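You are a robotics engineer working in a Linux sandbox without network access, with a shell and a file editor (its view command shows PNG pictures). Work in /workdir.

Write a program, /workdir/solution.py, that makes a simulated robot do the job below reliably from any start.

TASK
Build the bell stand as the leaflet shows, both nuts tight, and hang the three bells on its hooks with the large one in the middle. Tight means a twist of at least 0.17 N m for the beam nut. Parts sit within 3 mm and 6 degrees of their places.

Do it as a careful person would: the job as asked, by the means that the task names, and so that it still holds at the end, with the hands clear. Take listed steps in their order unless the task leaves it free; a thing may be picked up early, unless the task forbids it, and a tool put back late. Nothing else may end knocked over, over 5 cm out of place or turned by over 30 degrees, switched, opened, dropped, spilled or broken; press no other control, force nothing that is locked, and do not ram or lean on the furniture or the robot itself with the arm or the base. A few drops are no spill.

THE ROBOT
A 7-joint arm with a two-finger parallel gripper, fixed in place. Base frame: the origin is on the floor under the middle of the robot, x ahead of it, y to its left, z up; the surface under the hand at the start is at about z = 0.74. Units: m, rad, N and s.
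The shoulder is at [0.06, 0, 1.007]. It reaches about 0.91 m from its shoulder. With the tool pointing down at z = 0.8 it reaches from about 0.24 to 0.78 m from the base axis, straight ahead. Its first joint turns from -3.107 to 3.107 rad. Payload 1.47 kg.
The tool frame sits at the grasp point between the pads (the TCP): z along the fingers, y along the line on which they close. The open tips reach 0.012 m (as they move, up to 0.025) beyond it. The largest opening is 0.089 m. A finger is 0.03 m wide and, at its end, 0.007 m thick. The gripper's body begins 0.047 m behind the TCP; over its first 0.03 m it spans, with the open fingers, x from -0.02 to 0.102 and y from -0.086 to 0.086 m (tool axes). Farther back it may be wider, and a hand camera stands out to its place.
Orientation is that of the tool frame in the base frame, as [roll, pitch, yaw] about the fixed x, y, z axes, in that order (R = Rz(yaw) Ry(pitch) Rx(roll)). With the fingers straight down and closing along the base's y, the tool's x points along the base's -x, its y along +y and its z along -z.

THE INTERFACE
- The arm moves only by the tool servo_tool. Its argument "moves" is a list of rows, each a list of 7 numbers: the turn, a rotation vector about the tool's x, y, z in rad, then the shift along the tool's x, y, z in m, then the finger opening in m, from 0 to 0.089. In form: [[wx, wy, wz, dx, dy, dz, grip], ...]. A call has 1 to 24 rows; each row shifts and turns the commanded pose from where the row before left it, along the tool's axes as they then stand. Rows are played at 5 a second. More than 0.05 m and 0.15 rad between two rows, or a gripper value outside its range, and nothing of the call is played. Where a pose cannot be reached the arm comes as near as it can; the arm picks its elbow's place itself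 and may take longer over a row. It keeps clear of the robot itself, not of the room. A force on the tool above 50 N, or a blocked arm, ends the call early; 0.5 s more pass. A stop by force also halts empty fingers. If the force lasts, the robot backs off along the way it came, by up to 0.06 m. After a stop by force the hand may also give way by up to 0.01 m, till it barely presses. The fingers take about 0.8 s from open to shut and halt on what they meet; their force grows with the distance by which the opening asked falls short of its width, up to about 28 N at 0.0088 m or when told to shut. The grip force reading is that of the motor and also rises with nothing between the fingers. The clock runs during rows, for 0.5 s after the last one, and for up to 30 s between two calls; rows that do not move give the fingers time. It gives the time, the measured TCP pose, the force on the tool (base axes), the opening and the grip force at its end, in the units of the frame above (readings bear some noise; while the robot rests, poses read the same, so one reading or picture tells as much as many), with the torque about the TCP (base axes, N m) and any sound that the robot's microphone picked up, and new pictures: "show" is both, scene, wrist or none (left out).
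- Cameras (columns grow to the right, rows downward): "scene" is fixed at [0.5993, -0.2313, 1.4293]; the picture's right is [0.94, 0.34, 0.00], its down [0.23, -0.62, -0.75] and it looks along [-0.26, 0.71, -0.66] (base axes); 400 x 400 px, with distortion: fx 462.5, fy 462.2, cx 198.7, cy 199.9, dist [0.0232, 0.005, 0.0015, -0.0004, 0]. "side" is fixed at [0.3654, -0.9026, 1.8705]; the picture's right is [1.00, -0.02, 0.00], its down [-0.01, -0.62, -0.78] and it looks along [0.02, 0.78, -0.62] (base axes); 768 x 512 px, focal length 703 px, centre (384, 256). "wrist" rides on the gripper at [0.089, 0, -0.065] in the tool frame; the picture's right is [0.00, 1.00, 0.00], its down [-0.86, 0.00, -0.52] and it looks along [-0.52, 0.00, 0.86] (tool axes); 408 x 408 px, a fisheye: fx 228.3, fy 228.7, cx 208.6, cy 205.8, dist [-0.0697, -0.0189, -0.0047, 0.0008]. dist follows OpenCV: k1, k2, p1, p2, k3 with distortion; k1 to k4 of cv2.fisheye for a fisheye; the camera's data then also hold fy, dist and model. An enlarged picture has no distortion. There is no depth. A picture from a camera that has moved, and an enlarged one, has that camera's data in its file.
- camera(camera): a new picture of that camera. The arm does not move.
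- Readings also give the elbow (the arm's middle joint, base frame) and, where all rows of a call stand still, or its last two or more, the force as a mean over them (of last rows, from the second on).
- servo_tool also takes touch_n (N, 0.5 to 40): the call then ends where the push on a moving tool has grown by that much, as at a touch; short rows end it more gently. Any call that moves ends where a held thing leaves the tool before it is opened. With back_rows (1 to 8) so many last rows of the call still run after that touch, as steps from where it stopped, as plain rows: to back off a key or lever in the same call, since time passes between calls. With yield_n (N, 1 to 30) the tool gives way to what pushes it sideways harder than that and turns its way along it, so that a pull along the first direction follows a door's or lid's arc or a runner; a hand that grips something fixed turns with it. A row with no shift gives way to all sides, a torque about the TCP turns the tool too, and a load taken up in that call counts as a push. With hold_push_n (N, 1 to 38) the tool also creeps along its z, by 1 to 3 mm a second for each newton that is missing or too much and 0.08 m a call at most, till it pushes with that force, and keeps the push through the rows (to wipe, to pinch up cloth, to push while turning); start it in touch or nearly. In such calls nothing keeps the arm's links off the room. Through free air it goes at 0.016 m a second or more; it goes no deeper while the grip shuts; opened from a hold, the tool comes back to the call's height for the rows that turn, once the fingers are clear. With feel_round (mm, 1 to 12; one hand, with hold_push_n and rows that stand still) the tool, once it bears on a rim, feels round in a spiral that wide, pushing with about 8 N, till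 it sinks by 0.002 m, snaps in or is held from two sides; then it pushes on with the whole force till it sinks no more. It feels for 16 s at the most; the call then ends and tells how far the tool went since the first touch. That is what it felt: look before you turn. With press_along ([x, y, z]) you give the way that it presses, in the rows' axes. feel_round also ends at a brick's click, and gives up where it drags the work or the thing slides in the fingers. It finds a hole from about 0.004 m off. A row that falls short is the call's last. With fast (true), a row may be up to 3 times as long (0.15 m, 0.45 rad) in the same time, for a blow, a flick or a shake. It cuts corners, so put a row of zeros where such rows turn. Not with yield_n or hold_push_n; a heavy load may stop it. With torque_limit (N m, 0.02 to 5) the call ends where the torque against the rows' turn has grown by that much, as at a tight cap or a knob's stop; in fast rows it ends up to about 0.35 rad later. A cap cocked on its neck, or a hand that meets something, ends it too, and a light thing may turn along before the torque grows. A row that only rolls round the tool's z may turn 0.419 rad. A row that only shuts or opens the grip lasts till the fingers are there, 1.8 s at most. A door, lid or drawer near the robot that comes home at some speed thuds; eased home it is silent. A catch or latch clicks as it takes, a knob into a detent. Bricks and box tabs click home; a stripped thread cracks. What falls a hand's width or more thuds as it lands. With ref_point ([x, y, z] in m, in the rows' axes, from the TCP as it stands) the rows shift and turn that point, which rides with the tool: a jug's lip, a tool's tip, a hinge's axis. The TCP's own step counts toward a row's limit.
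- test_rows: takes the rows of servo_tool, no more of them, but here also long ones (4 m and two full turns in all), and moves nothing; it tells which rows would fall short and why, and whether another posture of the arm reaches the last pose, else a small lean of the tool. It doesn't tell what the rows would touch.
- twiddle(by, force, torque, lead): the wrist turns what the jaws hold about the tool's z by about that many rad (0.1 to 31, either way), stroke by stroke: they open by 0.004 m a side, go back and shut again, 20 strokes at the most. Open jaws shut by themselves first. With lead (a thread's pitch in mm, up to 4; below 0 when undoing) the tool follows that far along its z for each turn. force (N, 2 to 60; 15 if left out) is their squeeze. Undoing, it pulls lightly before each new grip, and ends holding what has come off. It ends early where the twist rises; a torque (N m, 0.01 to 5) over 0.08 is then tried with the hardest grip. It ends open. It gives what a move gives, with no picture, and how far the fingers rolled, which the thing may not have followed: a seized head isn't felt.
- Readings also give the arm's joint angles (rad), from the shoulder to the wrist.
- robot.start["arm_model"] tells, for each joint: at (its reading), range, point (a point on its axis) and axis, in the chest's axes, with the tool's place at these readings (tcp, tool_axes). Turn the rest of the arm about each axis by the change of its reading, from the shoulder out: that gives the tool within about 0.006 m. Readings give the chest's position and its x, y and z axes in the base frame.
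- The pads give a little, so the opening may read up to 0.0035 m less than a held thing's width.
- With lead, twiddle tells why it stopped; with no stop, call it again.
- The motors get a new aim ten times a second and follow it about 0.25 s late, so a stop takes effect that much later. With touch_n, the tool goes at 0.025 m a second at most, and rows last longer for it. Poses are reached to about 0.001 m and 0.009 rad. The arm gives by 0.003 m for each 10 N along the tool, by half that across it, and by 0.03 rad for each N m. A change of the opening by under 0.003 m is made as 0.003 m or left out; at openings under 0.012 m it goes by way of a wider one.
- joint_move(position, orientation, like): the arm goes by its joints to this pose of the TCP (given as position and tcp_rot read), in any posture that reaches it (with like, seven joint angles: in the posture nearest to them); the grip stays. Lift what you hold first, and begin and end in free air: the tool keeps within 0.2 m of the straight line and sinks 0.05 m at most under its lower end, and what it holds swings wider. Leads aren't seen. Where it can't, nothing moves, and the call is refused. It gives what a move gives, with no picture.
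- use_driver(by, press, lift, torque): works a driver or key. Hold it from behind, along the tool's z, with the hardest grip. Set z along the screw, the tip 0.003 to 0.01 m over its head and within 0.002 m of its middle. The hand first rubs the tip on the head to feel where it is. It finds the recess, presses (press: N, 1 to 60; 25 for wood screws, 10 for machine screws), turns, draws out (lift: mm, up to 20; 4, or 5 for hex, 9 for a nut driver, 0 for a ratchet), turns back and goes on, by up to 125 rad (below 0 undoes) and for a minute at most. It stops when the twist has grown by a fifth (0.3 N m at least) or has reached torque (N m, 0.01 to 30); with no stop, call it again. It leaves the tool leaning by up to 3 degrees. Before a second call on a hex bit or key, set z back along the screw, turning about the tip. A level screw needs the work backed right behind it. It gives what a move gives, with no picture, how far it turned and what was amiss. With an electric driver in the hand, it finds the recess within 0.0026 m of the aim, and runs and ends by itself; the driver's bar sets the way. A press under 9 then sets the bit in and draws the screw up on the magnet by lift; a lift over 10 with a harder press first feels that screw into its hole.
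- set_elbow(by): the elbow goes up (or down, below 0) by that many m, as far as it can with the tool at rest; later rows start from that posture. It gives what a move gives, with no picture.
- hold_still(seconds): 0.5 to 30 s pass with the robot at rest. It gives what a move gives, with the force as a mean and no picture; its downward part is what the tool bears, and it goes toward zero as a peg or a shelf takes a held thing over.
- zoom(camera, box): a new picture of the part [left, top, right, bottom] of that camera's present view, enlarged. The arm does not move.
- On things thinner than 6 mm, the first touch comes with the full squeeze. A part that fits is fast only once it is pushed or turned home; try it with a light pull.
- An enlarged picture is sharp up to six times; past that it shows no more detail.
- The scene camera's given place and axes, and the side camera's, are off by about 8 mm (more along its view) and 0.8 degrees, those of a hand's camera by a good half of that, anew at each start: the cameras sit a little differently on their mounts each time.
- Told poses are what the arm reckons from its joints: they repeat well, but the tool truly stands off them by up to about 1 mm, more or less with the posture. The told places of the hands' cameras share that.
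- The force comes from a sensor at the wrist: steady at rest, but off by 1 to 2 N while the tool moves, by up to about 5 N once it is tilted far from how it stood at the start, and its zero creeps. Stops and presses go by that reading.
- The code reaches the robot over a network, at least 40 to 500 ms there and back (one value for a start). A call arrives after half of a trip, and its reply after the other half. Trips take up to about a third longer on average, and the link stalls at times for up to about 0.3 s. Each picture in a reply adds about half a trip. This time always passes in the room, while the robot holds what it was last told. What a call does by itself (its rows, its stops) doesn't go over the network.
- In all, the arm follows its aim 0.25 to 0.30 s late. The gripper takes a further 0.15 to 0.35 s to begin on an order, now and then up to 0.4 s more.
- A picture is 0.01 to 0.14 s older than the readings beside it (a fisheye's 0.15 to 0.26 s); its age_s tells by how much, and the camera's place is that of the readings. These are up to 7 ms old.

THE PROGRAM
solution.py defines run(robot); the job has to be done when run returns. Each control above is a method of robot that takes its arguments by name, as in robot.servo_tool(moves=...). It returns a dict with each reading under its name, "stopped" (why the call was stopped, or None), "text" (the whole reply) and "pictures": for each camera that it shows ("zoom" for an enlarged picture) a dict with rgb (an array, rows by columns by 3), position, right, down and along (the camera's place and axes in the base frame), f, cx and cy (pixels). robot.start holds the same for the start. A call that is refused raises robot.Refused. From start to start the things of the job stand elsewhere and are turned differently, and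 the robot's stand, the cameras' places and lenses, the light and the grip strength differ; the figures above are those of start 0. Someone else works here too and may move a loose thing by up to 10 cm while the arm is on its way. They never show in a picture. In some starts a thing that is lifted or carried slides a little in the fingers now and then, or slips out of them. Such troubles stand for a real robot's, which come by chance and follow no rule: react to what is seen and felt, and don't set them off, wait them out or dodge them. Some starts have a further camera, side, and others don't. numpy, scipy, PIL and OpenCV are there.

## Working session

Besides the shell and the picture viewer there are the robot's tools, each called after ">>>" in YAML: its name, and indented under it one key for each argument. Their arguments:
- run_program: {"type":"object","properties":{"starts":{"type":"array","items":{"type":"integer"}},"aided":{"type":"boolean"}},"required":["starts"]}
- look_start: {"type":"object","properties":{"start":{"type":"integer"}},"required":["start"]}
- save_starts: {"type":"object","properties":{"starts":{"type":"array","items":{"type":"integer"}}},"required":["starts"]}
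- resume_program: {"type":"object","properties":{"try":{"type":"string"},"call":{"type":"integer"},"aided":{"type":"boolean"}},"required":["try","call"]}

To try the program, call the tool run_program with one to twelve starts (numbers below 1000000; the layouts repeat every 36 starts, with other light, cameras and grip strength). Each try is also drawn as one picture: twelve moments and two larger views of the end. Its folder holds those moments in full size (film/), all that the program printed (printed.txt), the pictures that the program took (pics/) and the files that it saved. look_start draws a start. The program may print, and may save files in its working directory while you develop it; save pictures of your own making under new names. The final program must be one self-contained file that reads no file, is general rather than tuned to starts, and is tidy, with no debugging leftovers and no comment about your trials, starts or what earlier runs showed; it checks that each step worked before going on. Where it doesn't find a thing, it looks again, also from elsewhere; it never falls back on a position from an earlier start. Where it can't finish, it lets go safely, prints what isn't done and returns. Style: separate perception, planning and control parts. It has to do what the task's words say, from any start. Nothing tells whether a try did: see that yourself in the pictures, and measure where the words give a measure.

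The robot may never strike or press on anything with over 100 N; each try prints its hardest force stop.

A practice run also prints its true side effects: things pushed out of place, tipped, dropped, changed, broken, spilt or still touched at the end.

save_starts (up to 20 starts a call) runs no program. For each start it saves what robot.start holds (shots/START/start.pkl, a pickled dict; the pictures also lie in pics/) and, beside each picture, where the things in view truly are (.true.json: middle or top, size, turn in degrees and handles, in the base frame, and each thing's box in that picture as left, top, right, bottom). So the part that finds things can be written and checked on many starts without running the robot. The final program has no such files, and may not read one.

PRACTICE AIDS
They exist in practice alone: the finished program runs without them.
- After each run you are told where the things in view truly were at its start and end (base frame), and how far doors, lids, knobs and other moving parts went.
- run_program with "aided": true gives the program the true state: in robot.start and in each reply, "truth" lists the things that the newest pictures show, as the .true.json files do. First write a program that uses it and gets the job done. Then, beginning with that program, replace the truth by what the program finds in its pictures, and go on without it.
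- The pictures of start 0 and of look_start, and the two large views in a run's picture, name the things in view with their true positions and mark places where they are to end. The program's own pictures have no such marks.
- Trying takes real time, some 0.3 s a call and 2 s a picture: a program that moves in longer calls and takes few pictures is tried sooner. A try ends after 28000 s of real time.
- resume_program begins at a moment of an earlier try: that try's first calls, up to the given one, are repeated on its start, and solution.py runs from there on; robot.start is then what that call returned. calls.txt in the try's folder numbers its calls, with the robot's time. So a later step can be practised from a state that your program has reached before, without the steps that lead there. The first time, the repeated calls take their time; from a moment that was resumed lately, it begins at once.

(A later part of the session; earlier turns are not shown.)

```bash
cd /workdir && sed -n 1,330p src/40_planning.py
```

```text
# ======================================================================================
# Planning
# ======================================================================================

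Grasp = namedtuple("Grasp", "grip width opening cost drag")  # grip: the part in the tool frame
Move = namedtuple("Move", "grasp goal seat cost")  # with no seat, the goal is on the table
Nudge = namedtuple("Nudge", "tool way pressing")  # where the shut fingers start, and how they go on

BACK_OFF = shift(-0.07 * Z)  # from a grasp to where the hand comes in from and leaves to
LIFT = shift(0.02 * Z)
TRAVEL_ROOM = 15 * MM
CAMERA = np.array([0.089, 0, -0.065])
NUT_OPENING = 39 * MM
NUT_GRIP = shift((fingertip(25 * MM) + 2.5 * MM) * Z) @ spin(np.pi * Y)  # upright, on the tool's axis


class Arm:
    """The arm's kinematics. Postures are planned with the elbow up, well within the limits."""

    LOW = np.array([-2.4, -0.85, -0.1, 0.6, -2.4, -1.2, -2.85])
    HIGH = np.array([1.9, 1.7, 0.1, 3.08, 2.4, 2.5, 2.85])
    EASY_LOW = np.array([-2.0, -0.3, -0.1, 0.95, -1.6, -0.8, -2.1])
    EASY_HIGH = np.array([1.7, 1.4, 0.1, 2.6, 1.6, 2.1, 2.1])

    def __init__(self, start):
        model = start["arm_model"]
        chest = frame(np.array(start["chest axes"]).T, start["chest position"])
        self.rest, self.points = np.array(model["at"]), apply(chest, model["point"])
        self.axes = np.array([unit(chest[:3, :3] @ axis) for axis in model["axis"]])
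        axes = Rotation.from_matrix(np.array(model["tool_axes"]).T).as_matrix()
        self.tool = chest @ frame(axes, model["tcp"])
        self.shoulder = self.points[0]
        self.home = self.solve([hand_pose(self.shoulder + (0.42, 0, 0.12), 0)])[0][0]

    def forward(self, joints):
        """For each row of joint angles the tool's pose, and the joints' points and axes."""
        moved = np.tile(np.eye(4), (len(joints), 1, 1))
        step, points, axes = moved.copy(), [], []
        for point, axis, angles in zip(self.points, self.axes, (joints - self.rest).T):
            points.append(moved[:, :3, :3] @ point + moved[:, :3, 3])
            axes.append(moved[:, :3, :3] @ axis)
            step[:, :3, :3] = Rotation.from_rotvec(np.outer(angles, axis)).as_matrix()
            step[:, :3, 3] = point - step[:, :3, :3] @ point
            moved = moved @ step
        return moved @ self.tool, np.stack(points, 1), np.stack(axes, 1)

    def solve(self, tools):
        """For each tool pose a posture and its strain, which is infinite where there is none."""
        tools = np.asarray(tools).reshape(-1, 4, 4)
        wrists = tools[:, :3, 3] - 0.22 * tools[:, :3, 2] - self.shoulder
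        joints = np.tile([0, 0.1, 0, 1.7, 0, 1.1, 0], (len(tools), 1))
        joints[:, 0] = np.arctan2(wrists[:, 1], wrists[:, 0])
        joints[:, 6] = wrap(joints[:, 0] - np.arctan2(tools[:, 1, 0] + tools[:, 0, 1],
                                                      tools[:, 0, 0] - tools[:, 1, 1]))
        strain = np.full(len(tools), np.inf)
        active = np.flatnonzero(np.linalg.norm(wrists, axis=1) < 0.76)
        for _ in range(22):
            if not len(active):
                break
            now, points, axes = self.forward(joints[active])
            turn = Rotation.from_matrix(tools[active, :3, :3] @ now[:, :3, :3].swapaxes(1, 2))
            miss = np.hstack([tools[active, :3, 3] - now[:, :3, 3], 0.3 * turn.as_rotvec()])
            slopes = np.dstack([np.cross(axes, now[:, None, :3, 3] - points), 0.3 * axes])
            slopes[:, 2] = 0
            normal = slopes.swapaxes(1, 2) @ slopes + 1e-4 * np.eye(6)
            step = (slopes @ np.linalg.solve(normal, miss[..., None]))[..., 0]
            joints[active] += step / np.maximum(np.abs(step).max(1, keepdims=True) / 0.4, 1)
            done = np.linalg.norm(miss, axis=1) < 0.2 * MM
            if done.any():
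                strain[active[done]] = 1e-3 / np.linalg.eigvalsh(normal[done])[:, 0]
            active = active[~done]
        joints[:, 6] = wrap(joints[:, 6])
        within = ((joints > self.LOW) & (joints < self.HIGH)).all(1) & (strain < 3)
        strain += 3 * np.maximum(self.EASY_LOW - joints, joints - self.EASY_HIGH).clip(0).sum(1)
        return joints, np.where(within, strain, np.inf)

    def links(self, joints):
        """Centres and radii of spheres round the forearm and the wrist."""
        tools, points, _ = self.forward(joints)
        elbow, wrist, flange = points[:, 3], points[:, 5], points[:, 6]
        centres = [elbow + share * (wrist - elbow) for share in (0.2, 0.4, 0.6, 0.8, 1)]
        centres += [flange + depth * tools[:, :3, 2] for depth in (-0.09, -0.05, -0.01)]
        return np.stack(centres, 1), np.array([0.08, 0.075, 0.07, 0.075, 0.08, 0.058, 0.052, 0.046])


def in_steps(postures):
    """The postures after the first, with more between them where a joint has far to go."""
    longest = np.array([1.2, 1, 1, 1, 1.6, 1.6, 2.4])
    return [posture for a, b in zip(postures, postures[1:])
            for posture in np.linspace(a, b, int((np.abs(b - a) / longest).max()) + 2)[1:]]


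def box_gap(points, boxes):
    """The least distance between points and boxes, up to 5 cm."""
    points = points[((points > boxes.min((0, 1)) - 0.05) & (points < boxes.max((0, 1)) + 0.05)).all(1)]
    outside = np.maximum(boxes[:, 0] - points[:, None], points[:, None] - boxes[:, 1]).clip(0)
    return np.sqrt((outside ** 2).sum(2).min(initial=0.05 ** 2))


def table_room(tools, opening, table):
    """For each tool pose, the room to spare between the hand and the table."""
    heights = tools[:, 2, :3] @ hand_points(opening)[:128].T + tools[:, 2, 3:] - table
    return np.minimum(heights[:, :16].min(1) - 1 * MM, heights[:, 96:].min(1) - 5 * MM)


MAP_CELL, MAP_HALF = 5 * MM, 220
MAP = np.moveaxis(np.mgrid[-MAP_HALF:MAP_HALF + 1, -MAP_HALF:MAP_HALF + 1, :1][..., 0], 0, -1) * MAP_CELL


def map_cells(points):
    """The indices of points in a map of the table."""
    cells = np.round(points[..., :2] / MAP_CELL).astype(int).clip(-MAP_HALF, MAP_HALF) + MAP_HALF
    return cells[..., 0], cells[..., 1]


class Room:
    """How much room the robot and its load have, beyond the least gap that each thing needs."""

    def __init__(self, scene, arm, without=None):
        self.arm, self.table, self.leaflet = arm, scene.table, leaflet_solid(scene.leaflet)
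        self.leaflet_pose, self.wall, self.ground = scene.leaflet, inverse(scene.wall)[0], scene.ground
        self.stand, self.loose = (
            cKDTree(np.vstack([part.points for part in group if part is not without] + [-Z]))
            for group in (scene.stand(), scene.loose()))

    def heights(self):
        """A map of how high things stand over the table."""
        local = apply(inverse(self.leaflet_pose), MAP)
        under = (np.abs(local[..., 1]) < LEAFLET_WIDTH / 2) & (local[..., 0] < LEAFLET_DEPTH)
        heights = under * np.clip(local[..., 0] / LEAFLET_LEAN, 0, 1) * LEAFLET_HEIGHT
        points = np.vstack([self.stand.data, self.loose.data])
        np.maximum.at(heights, map_cells(points), points[:, 2] - self.table)
        return np.where(MAP @ self.wall[:3] + self.wall[3] > 0, 1.0, heights)

    def inland(self):
        """A map of how far the table is known to reach round each point."""
        return 0.02 - self.ground.distance(MAP + self.table * Z)

    def free_map(self):
        free = (self.inland > 0) & (self.heights < 1 * MM)
        inside, outside = (cv2.distanceTransform(np.uint8(mask), cv2.DIST_L2, 5) for mask in (free, ~free))
        return (inside - outside) * MAP_CELL

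    def free_round(self, points):
        """How far the bare table reaches round each point; below 0, how far off it is."""
        return self.free_map[map_cells(points)]

    def fixtures(self, points, radii=0.0):
        to_wall = -(points @ self.wall[:3] + self.wall[3])
        return (np.minimum(self.leaflet.distance(points), to_wall) - radii).min() - 6 * MM

    def for_load(self, points, seating=False):
        trees = [self.loose] if seating else [self.loose, self.stand]
        gap = min(tree.query(points, distance_upper_bound=0.05)[0].min() for tree in trees)
        return min(gap - 4 * MM, self.fixtures(points))

    def along(self, tools, joints, opening, load=None, seating=False, least=0.0):
        """The least room at some tool poses. The load is points in the tool frame."""
        room = table_room(tools, opening, self.table).min()
        if room < least:
            return room
        room, boxes = 0.03, hand_boxes(opening)
        spheres, radii = self.arm.links(joints)
        for tool, centres in zip(tools, spheres):
            room = min(room, self.fixtures(apply(tool, hand_points(opening))),
                       self.fixtures(centres, radii), (centres[:, 2] - radii).min() - self.table)
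            for tree, gap in ((self.stand, 1 * MM), (self.loose, 3 * MM)):
                room = min(room, box_gap(apply(inverse(tool), tree.data), boxes) - gap,
                           (tree.query(centres, distance_upper_bound=0.12)[0] - radii).min() - gap)
            if load is not None:
                room = min(room, self.for_load(apply(tool, load), seating))
            if room < least:
                break
        return room

    def through(self, stops, opening, load=None, seating=False):
        """The least room on straight ways through some tool poses; below 0 if out of reach."""
        tools = np.array(list(straight_way(stops, 15 * MM, 0.12)))
        joints, strain = self.arm.solve(tools)
        if not np.isfinite(strain).all() or np.abs(np.diff(joints, axis=0)).max(initial=0) > 0.5:
            return -1.0
        return self.along(tools, joints, opening, load, seating)


def pad_on(point, bearing, lean, width, depth, aside=0.0):
    """The tool with a point between its pads, so deep behind their tips and aside along x."""
    return hand_pose(point, bearing, lean) @ shift([-aside, 0, depth - fingertip(width)])


def standing_grasps(part):
    """(tool, width, cost, drag) for a part that stands on its foot."""
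    kind, yaw = part.kind, azimuth(part.pose[:3, 0])
    all_round, both_ways = np.arange(0, 360, 15) * DEG, (yaw, yaw + np.pi)
    if kind == "pillar":
        head = apply(part.pose, 0.101 * Z)
        for bearing, lean in itertools.product(all_round, np.array([0, 15, 30, 45]) * DEG):
            yield pad_on(head, bearing, lean, 19 * MM, 25 * MM), 19 * MM, 2 * lean, False
    elif kind == "nut":
        for bearing in all_round:
            yield hand_pose(part.pose[:3, 3], bearing) @ shift(-NUT_GRIP[:3, 3]), 25 * MM, 0, False
        for bearing, lean in itertools.product(all_round, np.array([25, 45]) * DEG):
            tool = hand_pose(part.pose[:3, 3], bearing, lean)
            yield rest_tips(tool, 25 * MM, part.bottom), 25 * MM, 2, False
    elif kind in BELLS:
        ring, depth = apply(part.pose, RING_HEIGHT[kind] * Z), (14 if kind == BELLS[0] else 10) * MM
        for bearing, lean in itertools.product(both_ways, np.array([-20, -10, 10, 20, 35]) * DEG):
            tool = pad_on(ring, bearing + np.pi / 2, lean, 26 * MM, depth, 2 * MM * np.sign(lean))
            yield tool, 26 * MM, 2 * abs(lean), False
    elif kind == "beam":
        for bearing, lean in itertools.product(both_ways, np.array([0, 15, 30, 45, 55]) * DEG):
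            tool = rest_tips(hand_pose(part.pose[:3, 3], bearing, lean), 4 * MM, part.pose[2, 3] + 10.5 * MM)
            yield tool, 4 * MM, 3 * lean, False
            for x in (-85 * MM, 85 * MM):
                tool = hand_pose(apply(part.pose, x * X), bearing, lean)
                yield rest_tips(tool, 18 * MM, part.bottom), 18 * MM, 1 + lean, True
            for x in (-HOOK_SPACING, 0, HOOK_SPACING):
                tool = hand_pose(apply(part.pose, [x, -35 * MM, 0]), bearing + np.pi / 2, lean)
                yield rest_tips(tool, 5 * MM, part.bottom), 5 * MM, 2 + lean + 10 * abs(x), True


def rest_tips(tool, width, floor):
    """Shift a tool so that its pads are over where its TCP was, their tips just above a floor."""
    tips = np.array([(x, 0, fingertip(width)) for x in (-15 * MM, 15 * MM)]) @ tool[:3, :3].T
    low = tips[tips[:, 2].argmin()]
    anchor = tips.mean(0) + min(1, 2.5 * np.hypot(*tool[:2, 2])) * (low - tips.mean(0))
    return shift([-anchor[0], -anchor[1], floor + 1.5 * MM - tool[2, 3] - low[2]]) @ tool


WAISTS = {"pillar": [(45, 21), (68, 19), (22, 21), (95, 19)], "nut": [(11, 25)],  # height, width
          "small bell": [(18, 29)], "large bell": [(22, 38)]}


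def lying_grasps(part):
    """(tool, width, cost, drag) for a part on its side: across a waist, or end to end."""
    axis = part.pose[:3, 2]
    toward_foot = azimuth(-axis)
    for rank, (height, width) in enumerate(np.array(WAISTS[part.kind]) * MM):
        waist = apply(part.pose, height * Z)
        floor = max(part.bottom, waist[2] - width / 2 - 3 * MM)
        for way, lean in itertools.product((0, np.pi), np.array([-30, -15, 0, 15, 30, 45, 60]) * DEG):
            tool = rest_tips(hand_pose(waist, toward_foot + way, lean), width, floor)
            tips = apply(inverse(part.pose) @ tool, [(x * MM, 0, fingertip(width)) for x in (-15, 15)])
            if tool[:3, 2] @ axis < -0.1:
                tool = shift(max(2 * MM - tips[:, 2].min(), 0) * unit(axis * (1, 1, 0))) @ tool
            yield tool, width, 1.5 * rank + abs(lean), False
    if part.kind == "nut":
        for way, skew, lean in itertools.product((-90, 90), (0, -20, 20), (0, 20, 35, 50)):
            tool = hand_pose(part.centre, toward_foot + (way + skew) * DEG, lean * DEG)
            yield rest_tips(tool, 34 * MM, part.bottom), 34 * MM, 2 + (lean + 4 * abs(skew)) * DEG, True


def rough_grasps(part):
    """(tool, width, cost, drag) round the middle of a part from any side, to get it into the open."""
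    points, leans = part.points, np.array([-32, -18, 0, 20, 40, 55, 68]) * DEG
    middle = apply(part.pose, part.shape.points.mean(0))
    for bearing, lean, rise in itertools.product(np.arange(0, 360, 15) * DEG, leans, (0, 12 * MM)):
        tool = hand_pose(middle + 4 * MM * np.sin(lean) * heading(bearing), bearing, lean)
        x, y, z = apply(inverse(rest_tips(tool, 0.03, part.bottom + rise)), points).T
        pads, inner = ((np.abs(x) < 15 * MM - rim) & (z < fingertip(0.03) - rim) for rim in (0, 3 * MM))
        if inner.any() and np.ptp(y[inner]) > (width := np.ptp(y[pads])) - 2 * MM and width < 0.07:
            tool = rest_tips(tool @ shift((y[pads].min() + width / 2) * Y), width, part.bottom + rise)
            yield from ((tool, width, 60 * width + abs(lean) + drag, drag) for drag in (False, True))


def pushes(part, way):
    """Nudges with a fingertip behind a part, the hand upright, leaning or on its side."""
    points, ahead, boxes = part.points[::3], unit(way), hand_boxes(0.0)
    middle, tips = points.mean(0), box_corners(boxes[[0, 5]]).reshape(-1, 3)
    tips = tips[tips[:, 2] > fingertip(0) - 1 * MM]
    attitudes = [spin(lean * DEG * Y) for lean in (0, -30, 30, 60)]
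    attitudes += [spin(lean * DEG * Y) @ spin(roll * DEG * Z) for lean in (35, 55) for roll in (90, -90)]
    for turn, attitude, rise in itertools.product(range(0, 360, 30), attitudes, (0, 12 * MM)):
        tool = hand_pose(middle, azimuth(way) + turn * DEG) @ attitude
        corners = apply(tool, tips)
        lowest = corners[corners[:, 2] < corners[:, 2].min() + 1 * MM].mean(0)
        tool = shift([*(middle - lowest)[:2], part.bottom + rise + 3 * MM - lowest[2]]) @ tool
        swept = apply(inverse(tool), points + np.arange(60, 0, -3)[:, None, None] * MM * ahead)
        gaps = np.maximum(boxes[[0, 5], 0].min(0) - swept, swept - boxes[[1, 6], 1].max(0)).max(2).min(1)
        behind = 60 * MM - 3 * MM * np.argmax(gaps < 3 * MM) + 3 * MM
        tool = shift(-behind * ahead) @ tool
        if gaps.min() < -2 * MM and box_gap(apply(inverse(tool), points), boxes) > 2 * MM:
            yield Nudge(tool, way + 3 * MM * ahead, False)


def rolls(part, way):
    """Nudges that roll a lying part under the fingertips, which it crosses at half their speed."""
    distance, axis = np.linalg.norm(way), part.pose[:3, 2]
    if part.upright or distance > 0.021 or abs(axis @ way) > 0.1 * distance:
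        return
    for along, turn in itertools.product(np.array([0, -0.3, 0.3]) * part.shape.radius, (0, np.pi)):
        tool = hand_pose(part.centre + along * axis - (distance - 11 * MM) * unit(way), azimuth(way) + turn)
        under = np.abs(apply(inverse(tool), part.points)[:, :2]) < (15 * MM, 7 * MM)
        tool[2, 3] = part.points[under.all(1), 2].max(initial=0) + fingertip(0)
        yield Nudge(tool, 2 * way, True)


class Planner:
    """Finds the moves that bring a part to its seat, and ways for the arm between them."""

    def __init__(self, scene, arm):
        self.scene, self.arm = scene, arm
        self.attempt, self.shunned = None, []  # tool poses: the one being tried, and those that failed

    def shun_attempt(self):
        if self.attempt is not None:
            self.shunned.append(self.attempt)
        self.attempt = None

    def solve(self, tools):
        """Postures and costs for tool poses; those that have failed before cost more."""
        postures, strains = self.arm.solve(tools)
        for shunned in self.shunned:
            strains += 1.5 * np.array([near(shunned, tool, 0.02, 25 * DEG) for tool in tools])
        return postures, strains

    def next_move(self, parts, seats, joints):
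        """The part to take next and the first move of its shortest route to a seat, or None."""
        for count in (1, 2, 3):
            found = []
            for part in parts:
                room = Room(self.scene, self.arm, part)
                grasps = self.grasps(part, joints)
                fitting = [seat for seat in seats if seat.kind == part.kind]
                move = self.route(part, grasps, fitting, count, room)
                if move:
                    found.append((part, move))
            if found:
```

```bash
cd /workdir && sed -n 331,640p src/40_planning.py
```

```text
                return min(found, key=lambda entry: entry[1].cost)
        for part in parts:
            grasps = self.grasps(part, joints) + self.grasps(part, joints, rough_grasps)
            if move := self.route(part, grasps, [], 3, Room(self.scene, self.arm, part)):
                return part, move
        return None

    def onward(self, grasp, seats, direct):
        """The best move for the held part as it lies in the hand; if not direct, to the table."""
        part, room = self.scene.held, Room(self.scene, self.arm)
        for count, ahead in [(1, seats)] * direct + [(2, seats), (3, seats), (2, []), (3, [])]:
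            move = self.route(part, [grasp], ahead, count, room)
            if move:
                return move
        raise Trouble(f"no place was found for the {part.kind}")

    def grasps(self, part, joints=None, family=None):
        """The grasps on a part that are in reach, the easiest first."""
        options = list((family or (standing_grasps if part.upright else lying_grasps))(part))
        postures, strains = self.solve([option[0] for option in options])
        if joints is not None:
            strains += 0.4 * np.abs(postures - joints).max(1)
        grasps = [Grasp(inverse(tool) @ part.pose, width, round(width + 14 * MM, 3), cost + strain, drag)
                  for (tool, width, cost, drag), strain in zip(options, strains) if strain < np.inf]
        return sorted(grasps, key=lambda grasp: grasp.cost)

    def route(self, part, grasps, seats, count, room, wanted=4):
        """The first move of a route of so many moves to one of the seats, or None."""
        moves, looks_ahead = [], 60 if wanted > 1 else 6
        fall = 0.03 if part is self.scene.held and not seats else 0.0
        for grasp in grasps:
            if len(moves) == wanted or looks_ahead <= 0 or any(move.cost < grasp.cost for move in moves):
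                break
            if count == 1:
                options = self.seat_moves(part, grasp, seats, room)
                if not options:
                    continue
            elif (rest := self.rest_for(part, grasp, count == 2, fall)) is None:
                continue
            spare = 0.03 if part is self.scene.held else self.pick_room(part, grasp, room)
            if spare < 0:
                continue
            for move in (options if count == 1 else self.table_moves(part, grasp, rest, room))[:30]:
                least = min(spare, self.place_room(part, move, room))
                if least < 0:
                    continue
                cost = move.cost + 1.5 * max(1 - least / (12 * MM), 0)
                if count > 1 and seats:
                    there, looks_ahead = Part(part.kind, self.at_rest(move.goal)), looks_ahead - 1
                    later = self.route(there, self.grasps(there), seats, count - 1, room, 1)
                    if later is None and looks_ahead > 0:
                        continue
                    if later is None:
                        break
                    cost += later.cost
                moves.append(move._replace(cost=cost))
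                break
        return min(moves, key=lambda move: move.cost, default=None)

    def at_rest(self, pose):
        """Where a part settles that is let go on the table."""
        if pose[2, 2] < np.cos(20 * DEG):
            return pose
        return frame(tipped(pose, 0)[:3, :3], [*pose[:2, 3], self.scene.table])

    def ranked(self, grasp, goals, seats, costs):
        """Moves to those goals that are in reach, the cheapest first."""
        costs = grasp.cost + np.array(costs) + self.solve(np.array(goals) @ inverse(grasp.grip))[1]
        return [Move(grasp, goals[k], seats[k], costs[k]) for k in np.argsort(costs) if costs[k] < np.inf]

    def seat_moves(self, part, grasp, seats, room):
        """Moves to the seats, in each way that the part fits them."""
        coaxial = (grasp.grip[2, 2] < -np.cos(4 * DEG) and np.linalg.norm(grasp.grip[:2, 3]) < 3 * MM
                   and grasp.width > 23 * MM)
        from_above = grasp.grip[2, 2] < -np.cos(52 * DEG)
        if grasp.drag or not {"nut": coaxial, "pillar": from_above}.get(part.kind, True):
            return []
        turns = np.arange(0, 360, 15 if part.kind in ("pillar", "nut") else 180) * DEG
        options = [(self.scene.seat_pose(seat) @ spin(turn * Z), seat) for seat in seats for turn in turns]
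        goals, seats = zip(*options)
        costs = [self.hook_cost(goal, room) if part.kind == "beam" else 0.0 for goal in goals]
        return self.ranked(grasp, goals, seats, costs)

    def hook_cost(self, beam, room):
        """How hard it will be to get at the hooks of a beam that is put on this way round."""
        stops = [hand_pose(apply(beam, ring + x * X), azimuth(beam[:3, 1]) + way, lean)
                 for x in (-HOOK_SPACING, HOOK_SPACING) for way, lean in ((0, 0.2), (np.pi, -0.2))
                 for ring in RING_PATH[[0, -1]]]
        strains = self.arm.solve(stops)[1]
        cramped = [room.fixtures(apply(stop, hand_points(0.04))) < 0.02 for stop in stops]
        worst = (strains + 3 * np.array(cramped)).reshape(2, 2, 2).max(2).min(1).max()
        return 2 * min(worst, 10) + 0.5 * (beam[:3, 1] @ self.scene.leaflet[:3, 0] < 0)

    def rest_for(self, part, grasp, stand_up, fall):
        """The pose over the origin in which a grasp can set a part down, or None.

        Where the hand cannot go low enough, the part may be left to fall so far.
        """
        if grasp.drag:
            tips = [part.tip] if part.upright or not stand_up else []
        elif stand_up or part.upright:
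            tips = {"pillar": [0], "beam": [0], "nut": [0, 12 * DEG]}.get(part.kind, [0, 12 * DEG, 24 * DEG])
        else:
            tips = [part.shape.tips[1], part.tip]
        for tip in tips:
            rest = Part(part.kind, tipped(part.pose, tip))
            pose = shift([*-rest.centre[:2], self.scene.table - rest.bottom]) @ rest.pose
            lack = -table_room((pose @ inverse(grasp.grip))[None], grasp.opening, self.scene.table)[0]
            if lack < fall:
                return shift(max(lack + 0.1 * MM, 0) * Z) @ pose
        return None

    def table_moves(self, part, grasp, rest, room):
        """Moves that set a part down on the bare table: for each turn, to a few spots."""
        steps = np.arange(-14, 15) * 0.025
        spots = part.centre * (1, 1, 0) + np.array(list(itertools.product(steps, steps, [0])))
        spots = spots[room.free_round(spots) > 0.02]
        reach = np.linalg.norm((spots - self.arm.shoulder)[:, :2], axis=1)
        spot_costs = (np.linalg.norm((spots - part.centre)[:, :2], axis=1) * (8 if grasp.drag else 3)
                      + 15 * np.maximum(np.abs(reach - 0.53) - 0.11, 0))
        tilt_cost = 1.0 if np.cos(20 * DEG) < rest[2, 2] < np.cos(2 * DEG) else 0.0
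        goals, costs = [], []
        for turn in (np.arange(-60, 61, 15) if grasp.drag else np.arange(-180, 180, 30)) * DEG:
            turned = spin(turn * Z) @ rest
            free = room.free_round(spots[:, None] + apply(turned, part.shape.points[::12])).min(1)
            total = np.where(free > 0.014, spot_costs + 2.5 * np.maximum(1 - free / 0.07, 0), np.inf)
            for _ in range(4):
                if total.min(initial=np.inf) < np.inf:
                    best = total.argmin()
                    goals.append(shift(spots[best]) @ turned)
                    costs.append(total[best] + tilt_cost + 0.15 * abs(turn))
                    total += 1.5 * (np.linalg.norm(spots - spots[best], axis=1) < 0.1)
                    total[best] = np.inf
        return self.ranked(grasp, goals, [None] * len(goals), costs) if goals else []

    def pick_room(self, part, grasp, room):
        """The least room while the hand comes in to a grasp and lifts the part."""
        if box_gap(apply(grasp.grip, part.shape.points), hand_boxes(grasp.opening)) < 1 * MM:
            return -1.0
        tool = part.pose @ inverse(grasp.grip)
        return room.through([tool @ BACK_OFF, tool] + ([] if grasp.drag else [LIFT @ tool]), grasp.opening)

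    def way_to_goal(self, part, move):
        """The tool's poses on the last stretch of a move."""
        tool = move.goal @ inverse(move.grasp.grip)
        if move.grasp.drag:
            start = shift(1 * MM * Z) @ part.pose @ inverse(move.grasp.grip)
            return [start, shift((start[2, 3] - tool[2, 3]) * Z) @ tool, tool]
        if move.seat:
            return [shift(offset) @ tool for offset in self.scene.way_in(move.seat)]
        return [LIFT @ tool, tool]

    def place_room(self, part, move, room):
        """The least room while the part goes to its goal and the hand leaves it."""
        grasp, stops = move.grasp, self.way_to_goal(part, move)
        load = apply(grasp.grip, part.shape.points[::3])
        width, least = round(grasp.width, 3), np.inf
        if grasp.drag:  # the part may touch something where it starts
            share = min(0.03 / (np.linalg.norm(stops[1][:3, 3] - stops[0][:3, 3]) + 1e-6), 1)
            start, stops[0] = stops[0], blend(*stops[:2], share)
            least = room.through([start, stops[0]], width)
        least = min(least, room.through(stops, width, load, move.seat is not None))
        if least >= 0:
            least = min(least, room.through([stops[-1], stops[-1] @ BACK_OFF], grasp.opening))
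        return least

    def nudge(self, part):
        """How the shut fingers can bring a part further into the open, or None."""
        room, options = Room(self.scene, self.arm, part), []
        points = part.points[::3] + 5 * MM * Z
        least, before = min(room.for_load(points), 0) - 1 * MM, room.free_round(points).mean()
        for way in map(heading, azimuth(part.pose[:3, 2]) + np.arange(0, 360, 30) * DEG):
            for distance in np.arange(1, 10) * 10 * MM:
                if room.for_load(points + distance * way) < least:
                    break
                gain = min(room.free_round(points + distance * way).mean(), 0.08) - before
                options += [(gain - 0.1 * distance, distance * way)] * bool(gain > 2 * MM)
        for _, way in sorted(options, key=lambda option: -option[0]):
            nudges = [*pushes(part, way), *rolls(part, way)]
            ends = [shift(share * nudge.way) @ nudge.tool for share in (0, 1) for nudge in nudges]
            postures, strains = self.solve(ends) if nudges else ([], np.zeros(0))
            costs = strains.reshape(2, -1).sum(0)
            for k in np.argsort(costs)[:np.isfinite(costs).sum()]:
                stops = np.array(ends[k::len(nudges)])
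                if (room.along(stops, postures[k::len(nudges)], 0.0) > 0
                        and room.through([stops[0] @ BACK_OFF, *stops], 0.0) > 0):
                    return nudges[k]
        return None

    def nut_grasp(self, nut, joints):
        """The tool's pose round a nut that is on its rod."""
        room = Room(self.scene, self.arm, nut)
        for grasp in self.grasps(nut, joints):
            if grasp.grip[2, 2] < -np.cos(2 * DEG) and self.pick_room(nut, grasp, room) > -2 * MM:
                return nut.pose @ inverse(grasp.grip)
        raise Trouble(f"the {nut.seat.name} is out of reach")

    def viewpoints(self, point, distance, joints):
        """Poses high over the table from which the camera looks at a point, the nearest first."""
        scene, room = self.scene, Room(self.scene, self.arm)
        sight = spin(-22 * DEG * Y)[:3, 2]
        tools = np.array([hand_pose(point, bearing * DEG, lean * DEG) @ shift(-distance * sight - CAMERA)
                          for bearing in range(0, 360, 30) for lean in (-12, 5, 22, 40)])
        sights = tools[:, :3, :3] @ sight
        too_low = np.clip(0.15 - table_room(tools, OPEN, scene.table), 0, None)
        tools[:, :3, 3] += sights * (too_low / sights[:, 2])[:, None]
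        postures, strains = self.arm.solve(tools)
        costs = strains + np.abs(postures - joints).max(1)
        return [tools[k] for k in np.argsort(costs) if costs[k] < np.inf
                and room.along(tools[[k]], postures[[k]], OPEN, self.load()) >= TRAVEL_ROOM
                and not room.leaflet.hides(apply(tools[k], CAMERA), point[None])[0]]

    def load(self):
        scene = self.scene
        return apply(scene.grip, scene.held.shape.points[::3]) if scene.held else None

    def low_way(self, start, goal, opening):
        """Tool poses that carry the load low over the table and well inside its edge, or None.

        The hand has made its turn before the last third of the way, where it may have to rise.
        """
        scene, room, load = self.scene, Room(self.scene, self.arm), self.load()
        (first, last), strains = self.arm.solve([start, goal])
        if not np.isfinite(strains).all():
            return None
        shares = np.linspace(0, 1, 40)
        tools = self.arm.forward(first + np.outer(np.minimum(1.5 * shares, 1), last - first))[0]
        centre = apply(scene.grip, scene.held.shape.centre)
        tools[:, :3, 3] = -tools[:, :3, :3] @ centre
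        cloud = np.array([apply(tool, np.vstack([load, hand_points(opening)])) for tool in tools])
        foot = cloud[:, :len(load), 2].min(1)
        wrists = tools[:, :3, 3] - 0.22 * tools[:, :3, 2] - self.arm.shoulder
        relief = cv2.dilate(1.07 * room.heights, cv2.getStructuringElement(cv2.MORPH_ELLIPSE, (7, 7)))
        a, b = apply(start, centre), apply(goal, centre)

        def course(vias):
            route = np.column_stack([np.interp(3 * shares, range(4), [a[k], *vias[:, k], b[k]])
                                     for k in range(3)])
            needs = (relief[map_cells(cloud + route[:, None])] - cloud[..., 2]).max(1)
            route[:, 2] = scene.table + 12 * MM + maximum_filter1d(needs, 3)
            return np.vstack([a, route, b])

        def risk(vias):
            route = course(vias)
            steps, route = np.linalg.norm(np.diff(route, axis=0), axis=1) + 1 * MM, route[1:-1]
            fall = route[:, 2] + foot - scene.table
            edge = np.clip(1 - room.inland[map_cells(route)] / 0.1, 0, None)
            cramped = np.clip(1 - room.free_round(route) / 0.05, 0, None)
            beyond = np.clip(np.abs(np.linalg.norm(route + wrists, axis=1) - 0.49) - 0.19, 0, None)
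            return (steps[1:] + steps[:-1]) @ (1 + fall / 0.02 * (1 + 2 * edge + cramped) + 200 * beyond)

        random, vias, options = np.random.default_rng(0), np.linspace(a, b, 4)[1:3], []
        for spread in (0.0, 0.12, 0.06, 0.03):
            tries = vias + spread * random.normal(size=(100 if spread else 1, 2, 3))
            vias = min([vias, *tries], key=risk)
            options.insert(0, vias)
        for vias in options:
            stops = [start]
            for point, tool in zip(course(vias)[1:-1], tools):
                if not near(stops[-1], shift(point) @ tool, 12 * MM, 0.07):
                    stops.append(shift(point) @ tool)
            stops.append(goal)
            if min(room.through(stops[:2], opening), room.through(stops[1:], opening, load)) > -1 * MM:
                return stops[1:]
        return None

    def escapes(self, joints):
        """Chains of postures that lead from one up and away from the table."""
        tool = self.arm.forward(joints[None])[0][0]
        inward, raised = unit((self.arm.shoulder - tool[:3, 3]) * (1, 1, 0)), []
        for rise in (0.06, 0.12, 0.18):
            postures, strains = self.arm.solve([shift(rise * (Z + slope * inward)) @ tool
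                                                for slope in (0, 0.4, 0.8, -0.4)])
            raised += list(postures[strains < np.inf][:1])
        home = np.array([joints[0], *self.arm.home[1:6], np.clip(joints[6], -2.4, 2.4)])
        chains = [[]] + [[posture] for posture in raised] + [[(joints + home) / 2], [home]]
        return chains + [[posture, home] for posture in raised[-1:]]

    def path(self, joints, tool, opening):
        """The postures through which joint moves take the tool clear to a pose."""
        postures, strains = self.arm.solve([tool])
        if strains[0] == np.inf:
            raise NoWay("a pose is out of reach")
        room, load, goal = Room(self.scene, self.arm), self.load(), postures[0]

        def room_at(postures, least=-1.0):
            tools = self.arm.forward(postures)[0]
            sinks = tools[:, 2, 3].min() < tools[[0, -1], 2, 3].min() - 0.03
            return -1.0 if sinks else room.along(tools, postures, opening, load, least=least)

        @functools.lru_cache(None)
        def room_between(a, b):
            count = int(np.abs(np.subtract(a, b)) @ (30, 35, 15, 25, 12, 12, 6)) + 2
            return room_at(np.linspace(a, b, count), min(most, 0))

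        most = min(TRAVEL_ROOM, room_at(joints[None]) - 2 * MM, room_at(goal[None]) - 2 * MM)
        options = sorted(([joints, *out, *back[::-1], goal]
                          for out, back in itertools.product(self.escapes(joints), self.escapes(goal))),
                         key=lambda stops: np.abs(np.diff(stops, axis=0)).sum() + len(stops))
        for need, stops in itertools.product(np.minimum([most, 8 * MM, 3 * MM], most), options):
            if all(room_between(tuple(a), tuple(b)) >= need for a, b in zip(stops, stops[1:])):
                return in_steps(stops)
        raise NoWay("no clear path was found")
```

```bash
cd /workdir && cat src/50_control.py src/90_dev.py exp/drops.py tools/build.py
```

```text
# ======================================================================================
# Control
# ======================================================================================

class Hand:
    """Moves the tool and the fingers, and keeps their latest readings."""

    def __init__(self, robot):
        self.robot, self.reading = robot, robot.start
        self.aim, self.opening = self.pose, OPEN  # what the arm and the fingers were last told
        self.settled = True

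    @property
    def pose(self):
        return frame(Rotation.from_euler("xyz", self.reading["tcp_rot"]).as_matrix(),
                     self.reading["position"])

    @property
    def joints(self):
        return np.array(self.reading["joint angles"])

    @property
    def width(self):
        return self.reading["gripper_width"]

    @property
    def empty(self):
        return self.opening > 0 or self.width < 1.5 * MM

    def call(self, control, **arguments):
        """Run one of the robot's controls. Returns whether it went to its end."""
        try:
            self.reading = getattr(self.robot, control)(**arguments)
        except self.robot.Refused as refusal:
            raise NoWay(f"{control} was refused: {refusal}") from None
        self.settled = control == "hold_still"
        if self.reading["stopped"]:
            self.aim = self.pose
        return not self.reading["stopped"]

    def settle(self):
        if not self.settled:
            self.call("hold_still", seconds=0.5)

    def line(self, stops, pace=0.02, **guard):
        """Go straight from stop to stop, by pace a row. Returns whether nothing ended that early."""
        poses = list(straight_way([self.aim, *stops], pace, min(6 * pace, 0.14)))
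        steps = [inverse(a) @ b for a, b in zip(poses, poses[1:])]
        rows = [[*Rotation.from_matrix(step[:3, :3]).as_rotvec().tolist(), *step[:3, 3].tolist(),
                 self.opening] for step in steps]
        for first in range(0, len(rows), 24):
            self.aim = poses[min(first + 24, len(rows))]
            if not self.call("servo_tool", moves=rows[first:first + 24], **guard):
                return False
        return True

    def go(self, stops, pace=0.02):
        """Go straight from stop to stop through free air."""
        if not self.line(stops, pace):
            raise Trouble(f"the arm stopped: {self.reading['stopped']}")

    def feel(self, stops, force=4.0):
        """Go slowly through some stops. Returns whether that was done with no touch."""
        return self.line(stops, 5 * MM, touch_n=force)

    def feel_round(self, reach):
        """Press what is held down lightly, and circle till its hole has found the rod."""
        self.call("servo_tool", moves=[[0, 0, 0, 0, 0, 0, self.opening]] * 3, hold_push_n=8.0,
                  feel_round=reach / MM, press_along=(-self.pose[2, :3]).tolist())
        self.aim = self.pose

    def trim(self, tool, points):
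        """Take out what the arm misses a pose by sideways, as it shows at some points of the tool."""
        for _ in range(2):
            self.settle()
            misses = apply(tool, points) - apply(self.pose, points)
            if np.linalg.norm(misses[:, :2], axis=1).max() < 0.6 * MM:
                break
            self.go([blend(self.aim, tool @ inverse(self.pose) @ self.aim, 0.7)])

    def swing(self, tool, joints):
        """Go by the joints to a pose, in the given posture."""
        orientation = Rotation.from_matrix(tool[:3, :3]).as_euler("xyz")
        if not self.call("joint_move", position=tool[:3, 3].tolist(),
                         orientation=orientation.tolist(), like=joints.tolist()):
            raise Trouble(f"the arm stopped: {self.reading['stopped']}")
        self.aim = tool

    def fingers(self, opening):
        if opening != self.opening:
            self.opening = float(opening)
            self.call("servo_tool", moves=[[0, 0, 0, 0, 0, 0, self.opening]] * 3)

    def screw(self, angle, torque, pitch=0.0):
        """Turn what is between the fingers, stroke by stroke, up to an angle or a torque.

        Returns whether the torque was reached.
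        """
        lead = {"lead": pitch / MM} if pitch else {}
        while angle > 0.2:
            free = self.call("twiddle", by=float(min(angle, 30)), torque=torque, **lead)
            self.aim, self.opening = self.pose, self.width
            if not free and ("twist" in self.reading["stopped"] or "too hard" in self.reading["stopped"]):
                return True
            if not free:
                raise Trouble(f"the turning stopped: {self.reading['stopped']}")
            angle -= max(self.reading["fingers rolled"], 1.0)
        return False


# ---------------------------------------------------------------- development only
import os, pickle, time, traceback, glob
np.set_printoptions(suppress=True, linewidth=200, precision=4)
class DEV: fits=[]; calls=0; truth={}; job=None; n=0; log=None; clock=0; pics=0
def dlog(*a):
    DEV.log.write(f'[{DEV.calls} {DEV.clock:.0f}s] '+' '.join(str(x) for x in a)+'\n'); DEV.log.flush()
class Spy:
    def __init__(s, robot): s.r=robot; s.start=robot.start; s.Refused=robot.Refused
    def __getattr__(s, name):
        def f(**k):
            DEV.calls+=1
            try: r=getattr(s.r,name)(**k)
            except s.r.Refused as e: dlog('REFUSED',name,e); raise
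            for t in r.get('truth') or []: DEV.truth.setdefault(t['name'],[]); 
            if r.get('truth'): DEV.last=r['truth']
            if 'position' in r:
                DEV.clock=r['clock']
                extra=[l for l in r['text'].split('\n') if l.split(':')[0] not in ('clock','position','tcp_rot','contact_force','torque','gripper_width','grasp_force','joint angles','elbow','chest position','chest axes','mean force',"joints allow a turn about the tool's z of",'truth')]
                if name!='hold_still' or extra or DEV.job.scene.held:
                    dlog(' ',name,len(k.get('moves',[])) or '',{a:b for a,b in k.items() if a not in ('moves','position','orientation','like')} or '',r['position'],'F',r.get('mean force',r['contact_force']),'T',r['torque'],'w',r['gripper_width'],r['grasp_force'],'q',np.round(r['joint angles'],2).tolist() if name=='joint_move' or abs(r['joint angles'][2])>.3 else '',' | '.join(extra)[:400])
            else: DEV.pics+=1; DEV.pic=list(r['pictures'].values())[0] if r.get('pictures') else None
            return r
        return f
NAMES={'bell stand base':'base','hook beam':'beam','brass pillar':'pillar','beam nut':'nut'}
def versus(kind,pose):
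    c=apply(pose,SHAPES[kind].centre-(kind=='base')*.006*Z); ts=[t for t in getattr(DEV,'last',[]) if NAMES.get(t['name'],t['name'])==kind]
    me=f"{c.round(4).tolist()} yaw {np.degrees(azimuth(pose[:3,0] if pose[2,2]>.7 else pose[:3,2])):.1f} tilt {np.degrees(np.arccos(min(1,pose[2,2]))):.1f}"
    if not ts: return me
    t=min(ts,key=lambda t:np.linalg.norm(t['centre']-c)); return me+f" ERR {((c-t['centre'])*1e3).round(1).tolist()} true yaw {t['yaw']} tilt {t['tilt']}"
def dsave(tag,view,parts,matches=()):
    im=view.image[...,2::-1].clip(0,255).astype(np.uint8).copy()
    for p in parts:
        for u in outline(view,p.shape,p.pose)[1]: im[min(int(u[1]+.5),im.shape[0]-1),min(int(u[0]+.5),im.shape[1]-1)]=(255,160,0) if matches else (0,255,0)
    for m in matches:
        for u,o,w in zip(m.pixels-m.offsets[:,None]*m.normals,m.offsets/np.maximum(m.tolerance,1e-6),m.weights):
            im[int(u[1]+.5),int(u[0]+.5)]=(0,255,0) if abs(o)<1 and w>.08 else (0,0,255)
    cv2.putText(im,f'{DEV.calls} {tag}',(3,14),0,.5,(0,255,255)); cv2.imwrite(f'dbg/{DEV.calls:04d}_{tag.replace(" ","")}.jpg',im,[1,93])
def state(job):
    sc=job.scene
    return dict(parts=[(p.kind,p.pose,tuple(p.seat) if p.seat else None) for p in sc.parts],tight=[p.tight for p in sc.parts],move=job.move and (tuple(job.move.grasp),job.move.goal,job.move.seat and tuple(job.move.seat)),way_out=job.way_out,last_seen=dict(sc.last_seen),examined=[p.examined for p in sc.parts],held=sc.parts.index(sc.held) if sc.held in sc.parts else None,grip=sc.grip,table=sc.table,leaflet=sc.leaflet,wall=sc.wall,ground=None if sc.ground is None else sc.ground.__dict__,error=job.eyes.camera.error.copy(),tint=job.eyes.camera.tint,aim=job.hand.aim,opening=job.hand.opening,calls=DEV.calls,position=job.hand.reading['position'],clock=DEV.clock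,joints=job.hand.joints,width=job.hand.width)
def restore(scene,camera,s):
    scene.parts=[Part(k,p) for k,p,_ in s['parts']]
    for p,x in zip(scene.parts,s['parts']): p.seat=Seat(*x[2]) if x[2] else None
    for p,t in zip(scene.parts,s.get('tight',[])): p.tight=t
    for p,t in zip(scene.parts,s.get('examined',[])): p.examined=t
    scene.held=None if s['held'] is None else scene.parts[s['held']]
    scene.grip,scene.table,scene.leaflet,scene.wall=s['grip'],s['table'],s['leaflet'],s['wall']
    if s['ground']: scene.ground=Solid.__new__(Solid); scene.ground.__dict__.update(s['ground'])
    camera.error,camera.tint=s['error'],s['tint']
def patch(owner,name):
    def deco(f):
        g=globals()[name] if owner is None else getattr(owner,name)
        h=lambda *a,**k:f(g,*a,**k)
        if owner is None: globals()[name]=h
        else: setattr(owner,name,h)
    return deco
def install():
    @patch(Eyes,'view')
    def _(g,self,*a,**k):
        v=g(self,*a,**k); DEV.view=v
        if v is not None: pickle.dump((DEV.pic,v.opening,state(DEV.job),getattr(DEV,'last',None)),open(f'dbg/{DEV.calls:04d}.pkl','wb'))
        return v
    @patch(None,'fit_pose')
    def _(g,sc,shape,prior,search):
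        DEV.fit=g(sc,shape,prior,search); DEV.fits.append(DEV.fit); return DEV.fit
    @patch(None,'identify')
    def _(g,sc,point,kinds,*a):
        p=g(sc,point,kinds,*a); dsave('id '+(p.kind if p else 'none'),sc.view,[p] if p else [])
        dlog('identify',point.round(3),p and (p.kind,versus(p.kind,p.pose),np.round(support([match_edges(sc,p.shape,p.pose,3)]),2))); return p
    @patch(Eyes,'fit')
    def _(g,self,part,*a,**k):
        was=part.pose; DEV.fits=[]; r=g(self,part,*a,**k)
        if DEV.view is not None:
            pose,m=next((f for f in DEV.fits if f[0] is r),DEV.fits[0]); dsave('fit '+part.kind+(' BAD' if r is None else ''),DEV.view,[Part(part.kind,pose,part.shape)],m)
            if part is self.scene.held: was=DEV.view.tool@self.scene.grip; d=DEV.view.tool[:3,:3].T
            else: d=np.eye(3)
            dlog('fit',part.kind,'held' if part is self.scene.held else '','BAD' if r is None else '',np.round(support(m),2),[round(float(support(f[1])[0]),2) for f in DEV.fits] if len(DEV.fits)>1 else '','moved',(d@(pose[:3,3]-was[:3,3])*1e3).round(1),np.degrees(d@turn_between(was,pose)).round(1),versus(part.kind,pose))
        return r
    @patch(Eyes,'scan')
    def _(g,self,*a,**k):
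        was=list(self.scene.parts); views=[]; ov=self.view
        self.view=lambda *a,**k:(views.append(ov(*a,**k)),views[-1])[1]
        t=time.process_time(); r=g(self,*a,**k); del self.view
        dsave('scan',views[0],self.scene.parts); dlog('scan gone',[(p.kind,p.centre.round(3)) for p in was if p not in self.scene.parts],'missing',self.scene.missing(),f'{time.process_time()-t:.1f}s'); return r
    @patch(Eyes,'calibrate')
    def _(g,self,views):
        r=g(self,views); b=self.scene.first('base')
        for k,v in enumerate(views): dsave(f'cal{k}',v,[b],[match_edges(Scenery(v,self.scene,[]),b.shape,b.pose,3)])
        dlog('calibrated',r,(self.camera.error*1e3).round(1),self.scene.table,versus('base',b.pose),[np.round(support([match_edges(Scenery(v,self.scene,[]),b.shape,b.pose,3)])[0],2).item() for v in views]); return r
    @patch(Planner,'next_move')
    def _(g,self,*a):
        t=time.process_time(); r=g(self,*a)
        if r is None: dlog('PLAN none',f'{time.process_time()-t:.1f}s'); return r
        part,m=r; lean=lambda t:round(np.degrees(np.arctan2(t[2,0],-t[2,2])))
        dlog('PLAN',part.kind,part.centre.round(3),'drag' if m.grasp.drag else '',round(m.grasp.width*1e3),'lean',lean(part.pose@inverse(m.grasp.grip)),'->',m.seat.name if m.seat else m.goal[:3,3].round(3),'lean',lean(m.goal@inverse(m.grasp.grip)),f'cost {m.cost:.1f} {time.process_time()-t:.1f}s'); return part,m
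    @patch(Job,'step')
    def _(g,self):
        seats=self.scene.open_seats(); pickle.dump(state(self),open(f'dbg/state_{DEV.calls:04d}.pkl','wb')); dlog('STEP','held' if self.scene.held else '',[s.name for s in seats])
        if STOP and seats and seats[0].kind==STOP: raise SystemExit
        return g(self)
    @patch(Planner,'onward')
    def _(g,self,*a):
        t=time.process_time(); m=g(self,*a); dlog('ONWARD',m.seat.name if m.seat else m.goal[:3,3].round(3),f'cost {m.cost:.1f} {time.process_time()-t:.1f}s'); return m
    @patch(Planner,'low_way')
    def _(g,self,a,*k):
        t=time.process_time(); r=g(self,a,*k); sc=self.scene
        dlog('LOW',r and [round((Part(sc.held.kind,x@sc.grip).points[:,2].min()-sc.table)*100) for x in r],f'{time.process_time()-t:.1f}s'); return r
    @patch(Eyes,'examine')
    def _(g,self,views,part,place,radius):
        t=time.process_time(); r=g(self,views,part,place,radius); b=self.scene.first('base').pose
        for k,v in enumerate(views[:2]):
            if v: dsave(f'ex{k} {part.kind}',v,[part] if r else [])
        dlog('EXAMINE',part.kind,radius,len(views),round(r,2),r and versus(part.kind,part.pose),'rel',(apply(inverse(b),part.centre)*1e3).round(),f'{time.process_time()-t:.1f}s')
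        if radius<.1 or r<.55: print(f'[{DEV.calls}] ex',part.kind,round(r,2),(apply(inverse(b),part.centre)*1e3).round().astype(int).tolist(),round(part.tip/DEG))
        return r
    @patch(Planner,'nudge')
    def _(g,self,part):
        t=time.process_time(); r=g(self,part); dlog('NUDGE',r and (r.tool[:3,3].round(3),r.way.round(3),r.pressing),f'{time.process_time()-t:.1f}s'); print('nudge',r and ((r.way*1e3).round().tolist(),r.pressing)); return r
    @patch(Job,'persist')
    def _(g,self,action,most):
        def act():
            try: return action()
            except Trouble: raise
            except Exception: dlog('BUG',traceback.format_exc()); print(traceback.format_exc()[-500:]); raise SystemExit
        return g(self,act,most)
    @patch(Job,'short_of_goal')
    def _(g,self):
        r=g(self); dlog('short',round(r*1e3,1)); return r
    @patch(Trouble,'__init__')
    def _(g,self,*a): dlog('raise',*a); g(self,*a)
import builtins
def print(*a): builtins.print(*((f'[{DEV.calls}]',a[0][9:70].replace('the arm stopped: ','')) if a[0].startswith('Setback') else a))
def run(robot):
    global MOST_SETBACKS; MOST_SETBACKS=8
    os.makedirs('dbg',exist_ok=True); DEV.log=open('log.txt','w'); install(); spy=Spy(robot)
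    if RESUME:
        now=robot.start; spy.start=pickle.load(open(f'/workdir/runs/{RESUME[0]}/dbg/start.pkl','rb')); DEV.calls=RESUME[1]
    pickle.dump(spy.start,open('dbg/start.pkl','wb')); job=DEV.job=Job(spy)
    if RESUME:
        s=pickle.load(open(f'/workdir/runs/{RESUME[0]}/dbg/state_{RESUME[1]:04d}.pkl','rb')); restore(job.scene,job.eyes.camera,s)
        job.hand.reading=robot.hold_still(seconds=0.5); DEV.calls+=1; job.hand.aim,job.hand.opening=s['aim'],s['opening']; job.way_out=s.get('way_out',[]); job.scene.last_seen=s['last_seen'] if isinstance(s['last_seen'],dict) else {}
        if m:=s.get('move'): job.move=Move(Grasp(*m[0]),m[1],m[2] and Seat(*m[2]),0)
    try: (EXPERIMENT or Job.run)(job)
    except SystemExit: pass
    except Exception: print(traceback.format_exc()[-700:])
    pickle.dump(state(job),open(f'dbg/state_{DEV.calls:04d}.pkl','wb')); dlog('END',f'cpu {time.process_time():.0f}s pics {DEV.pics}')
# practice: open the fingers on purpose somewhere on the high part of a carry, to exercise the recovery
DROP_P=0.6; DROP_KINDS=('pillar','beam','nut','small bell','large bell'); SKIP_TIGHT=True; DROP_MAX=1; DROP_SEED=0
def EXPERIMENT(job):
    rng=np.random.default_rng(int(abs(job.hand.pose[:3,3]).sum()*1e4)+DROP_SEED); sc=job.scene; hand=job.hand; done={}
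    if SKIP_TIGHT:
        @patch(Job,'tighten')
        def _(g,self,nut): nut.tight=True
    @patch(Job,'travel')
    def _(g,self,tool,*a):
        p=sc.held
        if p and self.move.seat and p.kind in DROP_KINDS and done.get(p.kind,0)<DROP_MAX and rng.random()<DROP_P and (w:=self.planner.low_way(hand.aim,tool,round(hand.width,3))):
            w=list(straight_way([hand.aim]+w,0.02,0.12))[1:]+[tool]; hs=[Part(p.kind,x@sc.grip).points[:,2].min()-sc.table for x in w]
            high=[k for k,h in enumerate(hs) if h>.05]
            if not high: return g(self,tool,*a)
            k=max(rng.choice(high)-2,1); done[p.kind]=done.get(p.kind,0)+1
            hand.go(w[:k]); hand.opening=min(hand.width+.025,OPEN); hand.line(w[k:k+3]); hand.call('hold_still',seconds=3.0); hand.fingers(0.0)
            if not hand.empty: return g(self,tool,*a)
            raise Trouble(f"DROP {p.kind} {(apply(inverse(sc.first('base').pose),Part(p.kind,hand.pose@sc.grip).centre)*1e3).round().astype(int).tolist()}")
        return g(self,tool,*a)
    Job.run(job)
import glob,sys,os
# build.py [dev] [resume=RUN:CALL] [stop=KIND] [exp=FILE]
a=dict((x.split('=')+[1])[:2] for x in sys.argv[1:])
s='\n\n'.join(open(f).read() for f in sorted(glob.glob('/workdir/src/[1-8]*.py')))
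if a:
    r=a.get('resume'); s+=f"\nRESUME={(r.split(':')[0],int(r.split(':')[1])) if r else None}\nSTOP={a.get('stop')!r}\nEXPERIMENT=None\n"+open('/workdir/src/90_dev.py').read()
    if 'exp' in a: s+=open(a['exp']).read()
compile(s,'solution.py','exec'); open('/workdir/solution.py','w').write(s); print(len(s.split('\n')),'lines')
```

```bash
cd /workdir && rm -rf tmp/src_ctx6 && cp -r src tmp/src_ctx6 && python3 tools/build.py dev
```

```text
2614 lines
```

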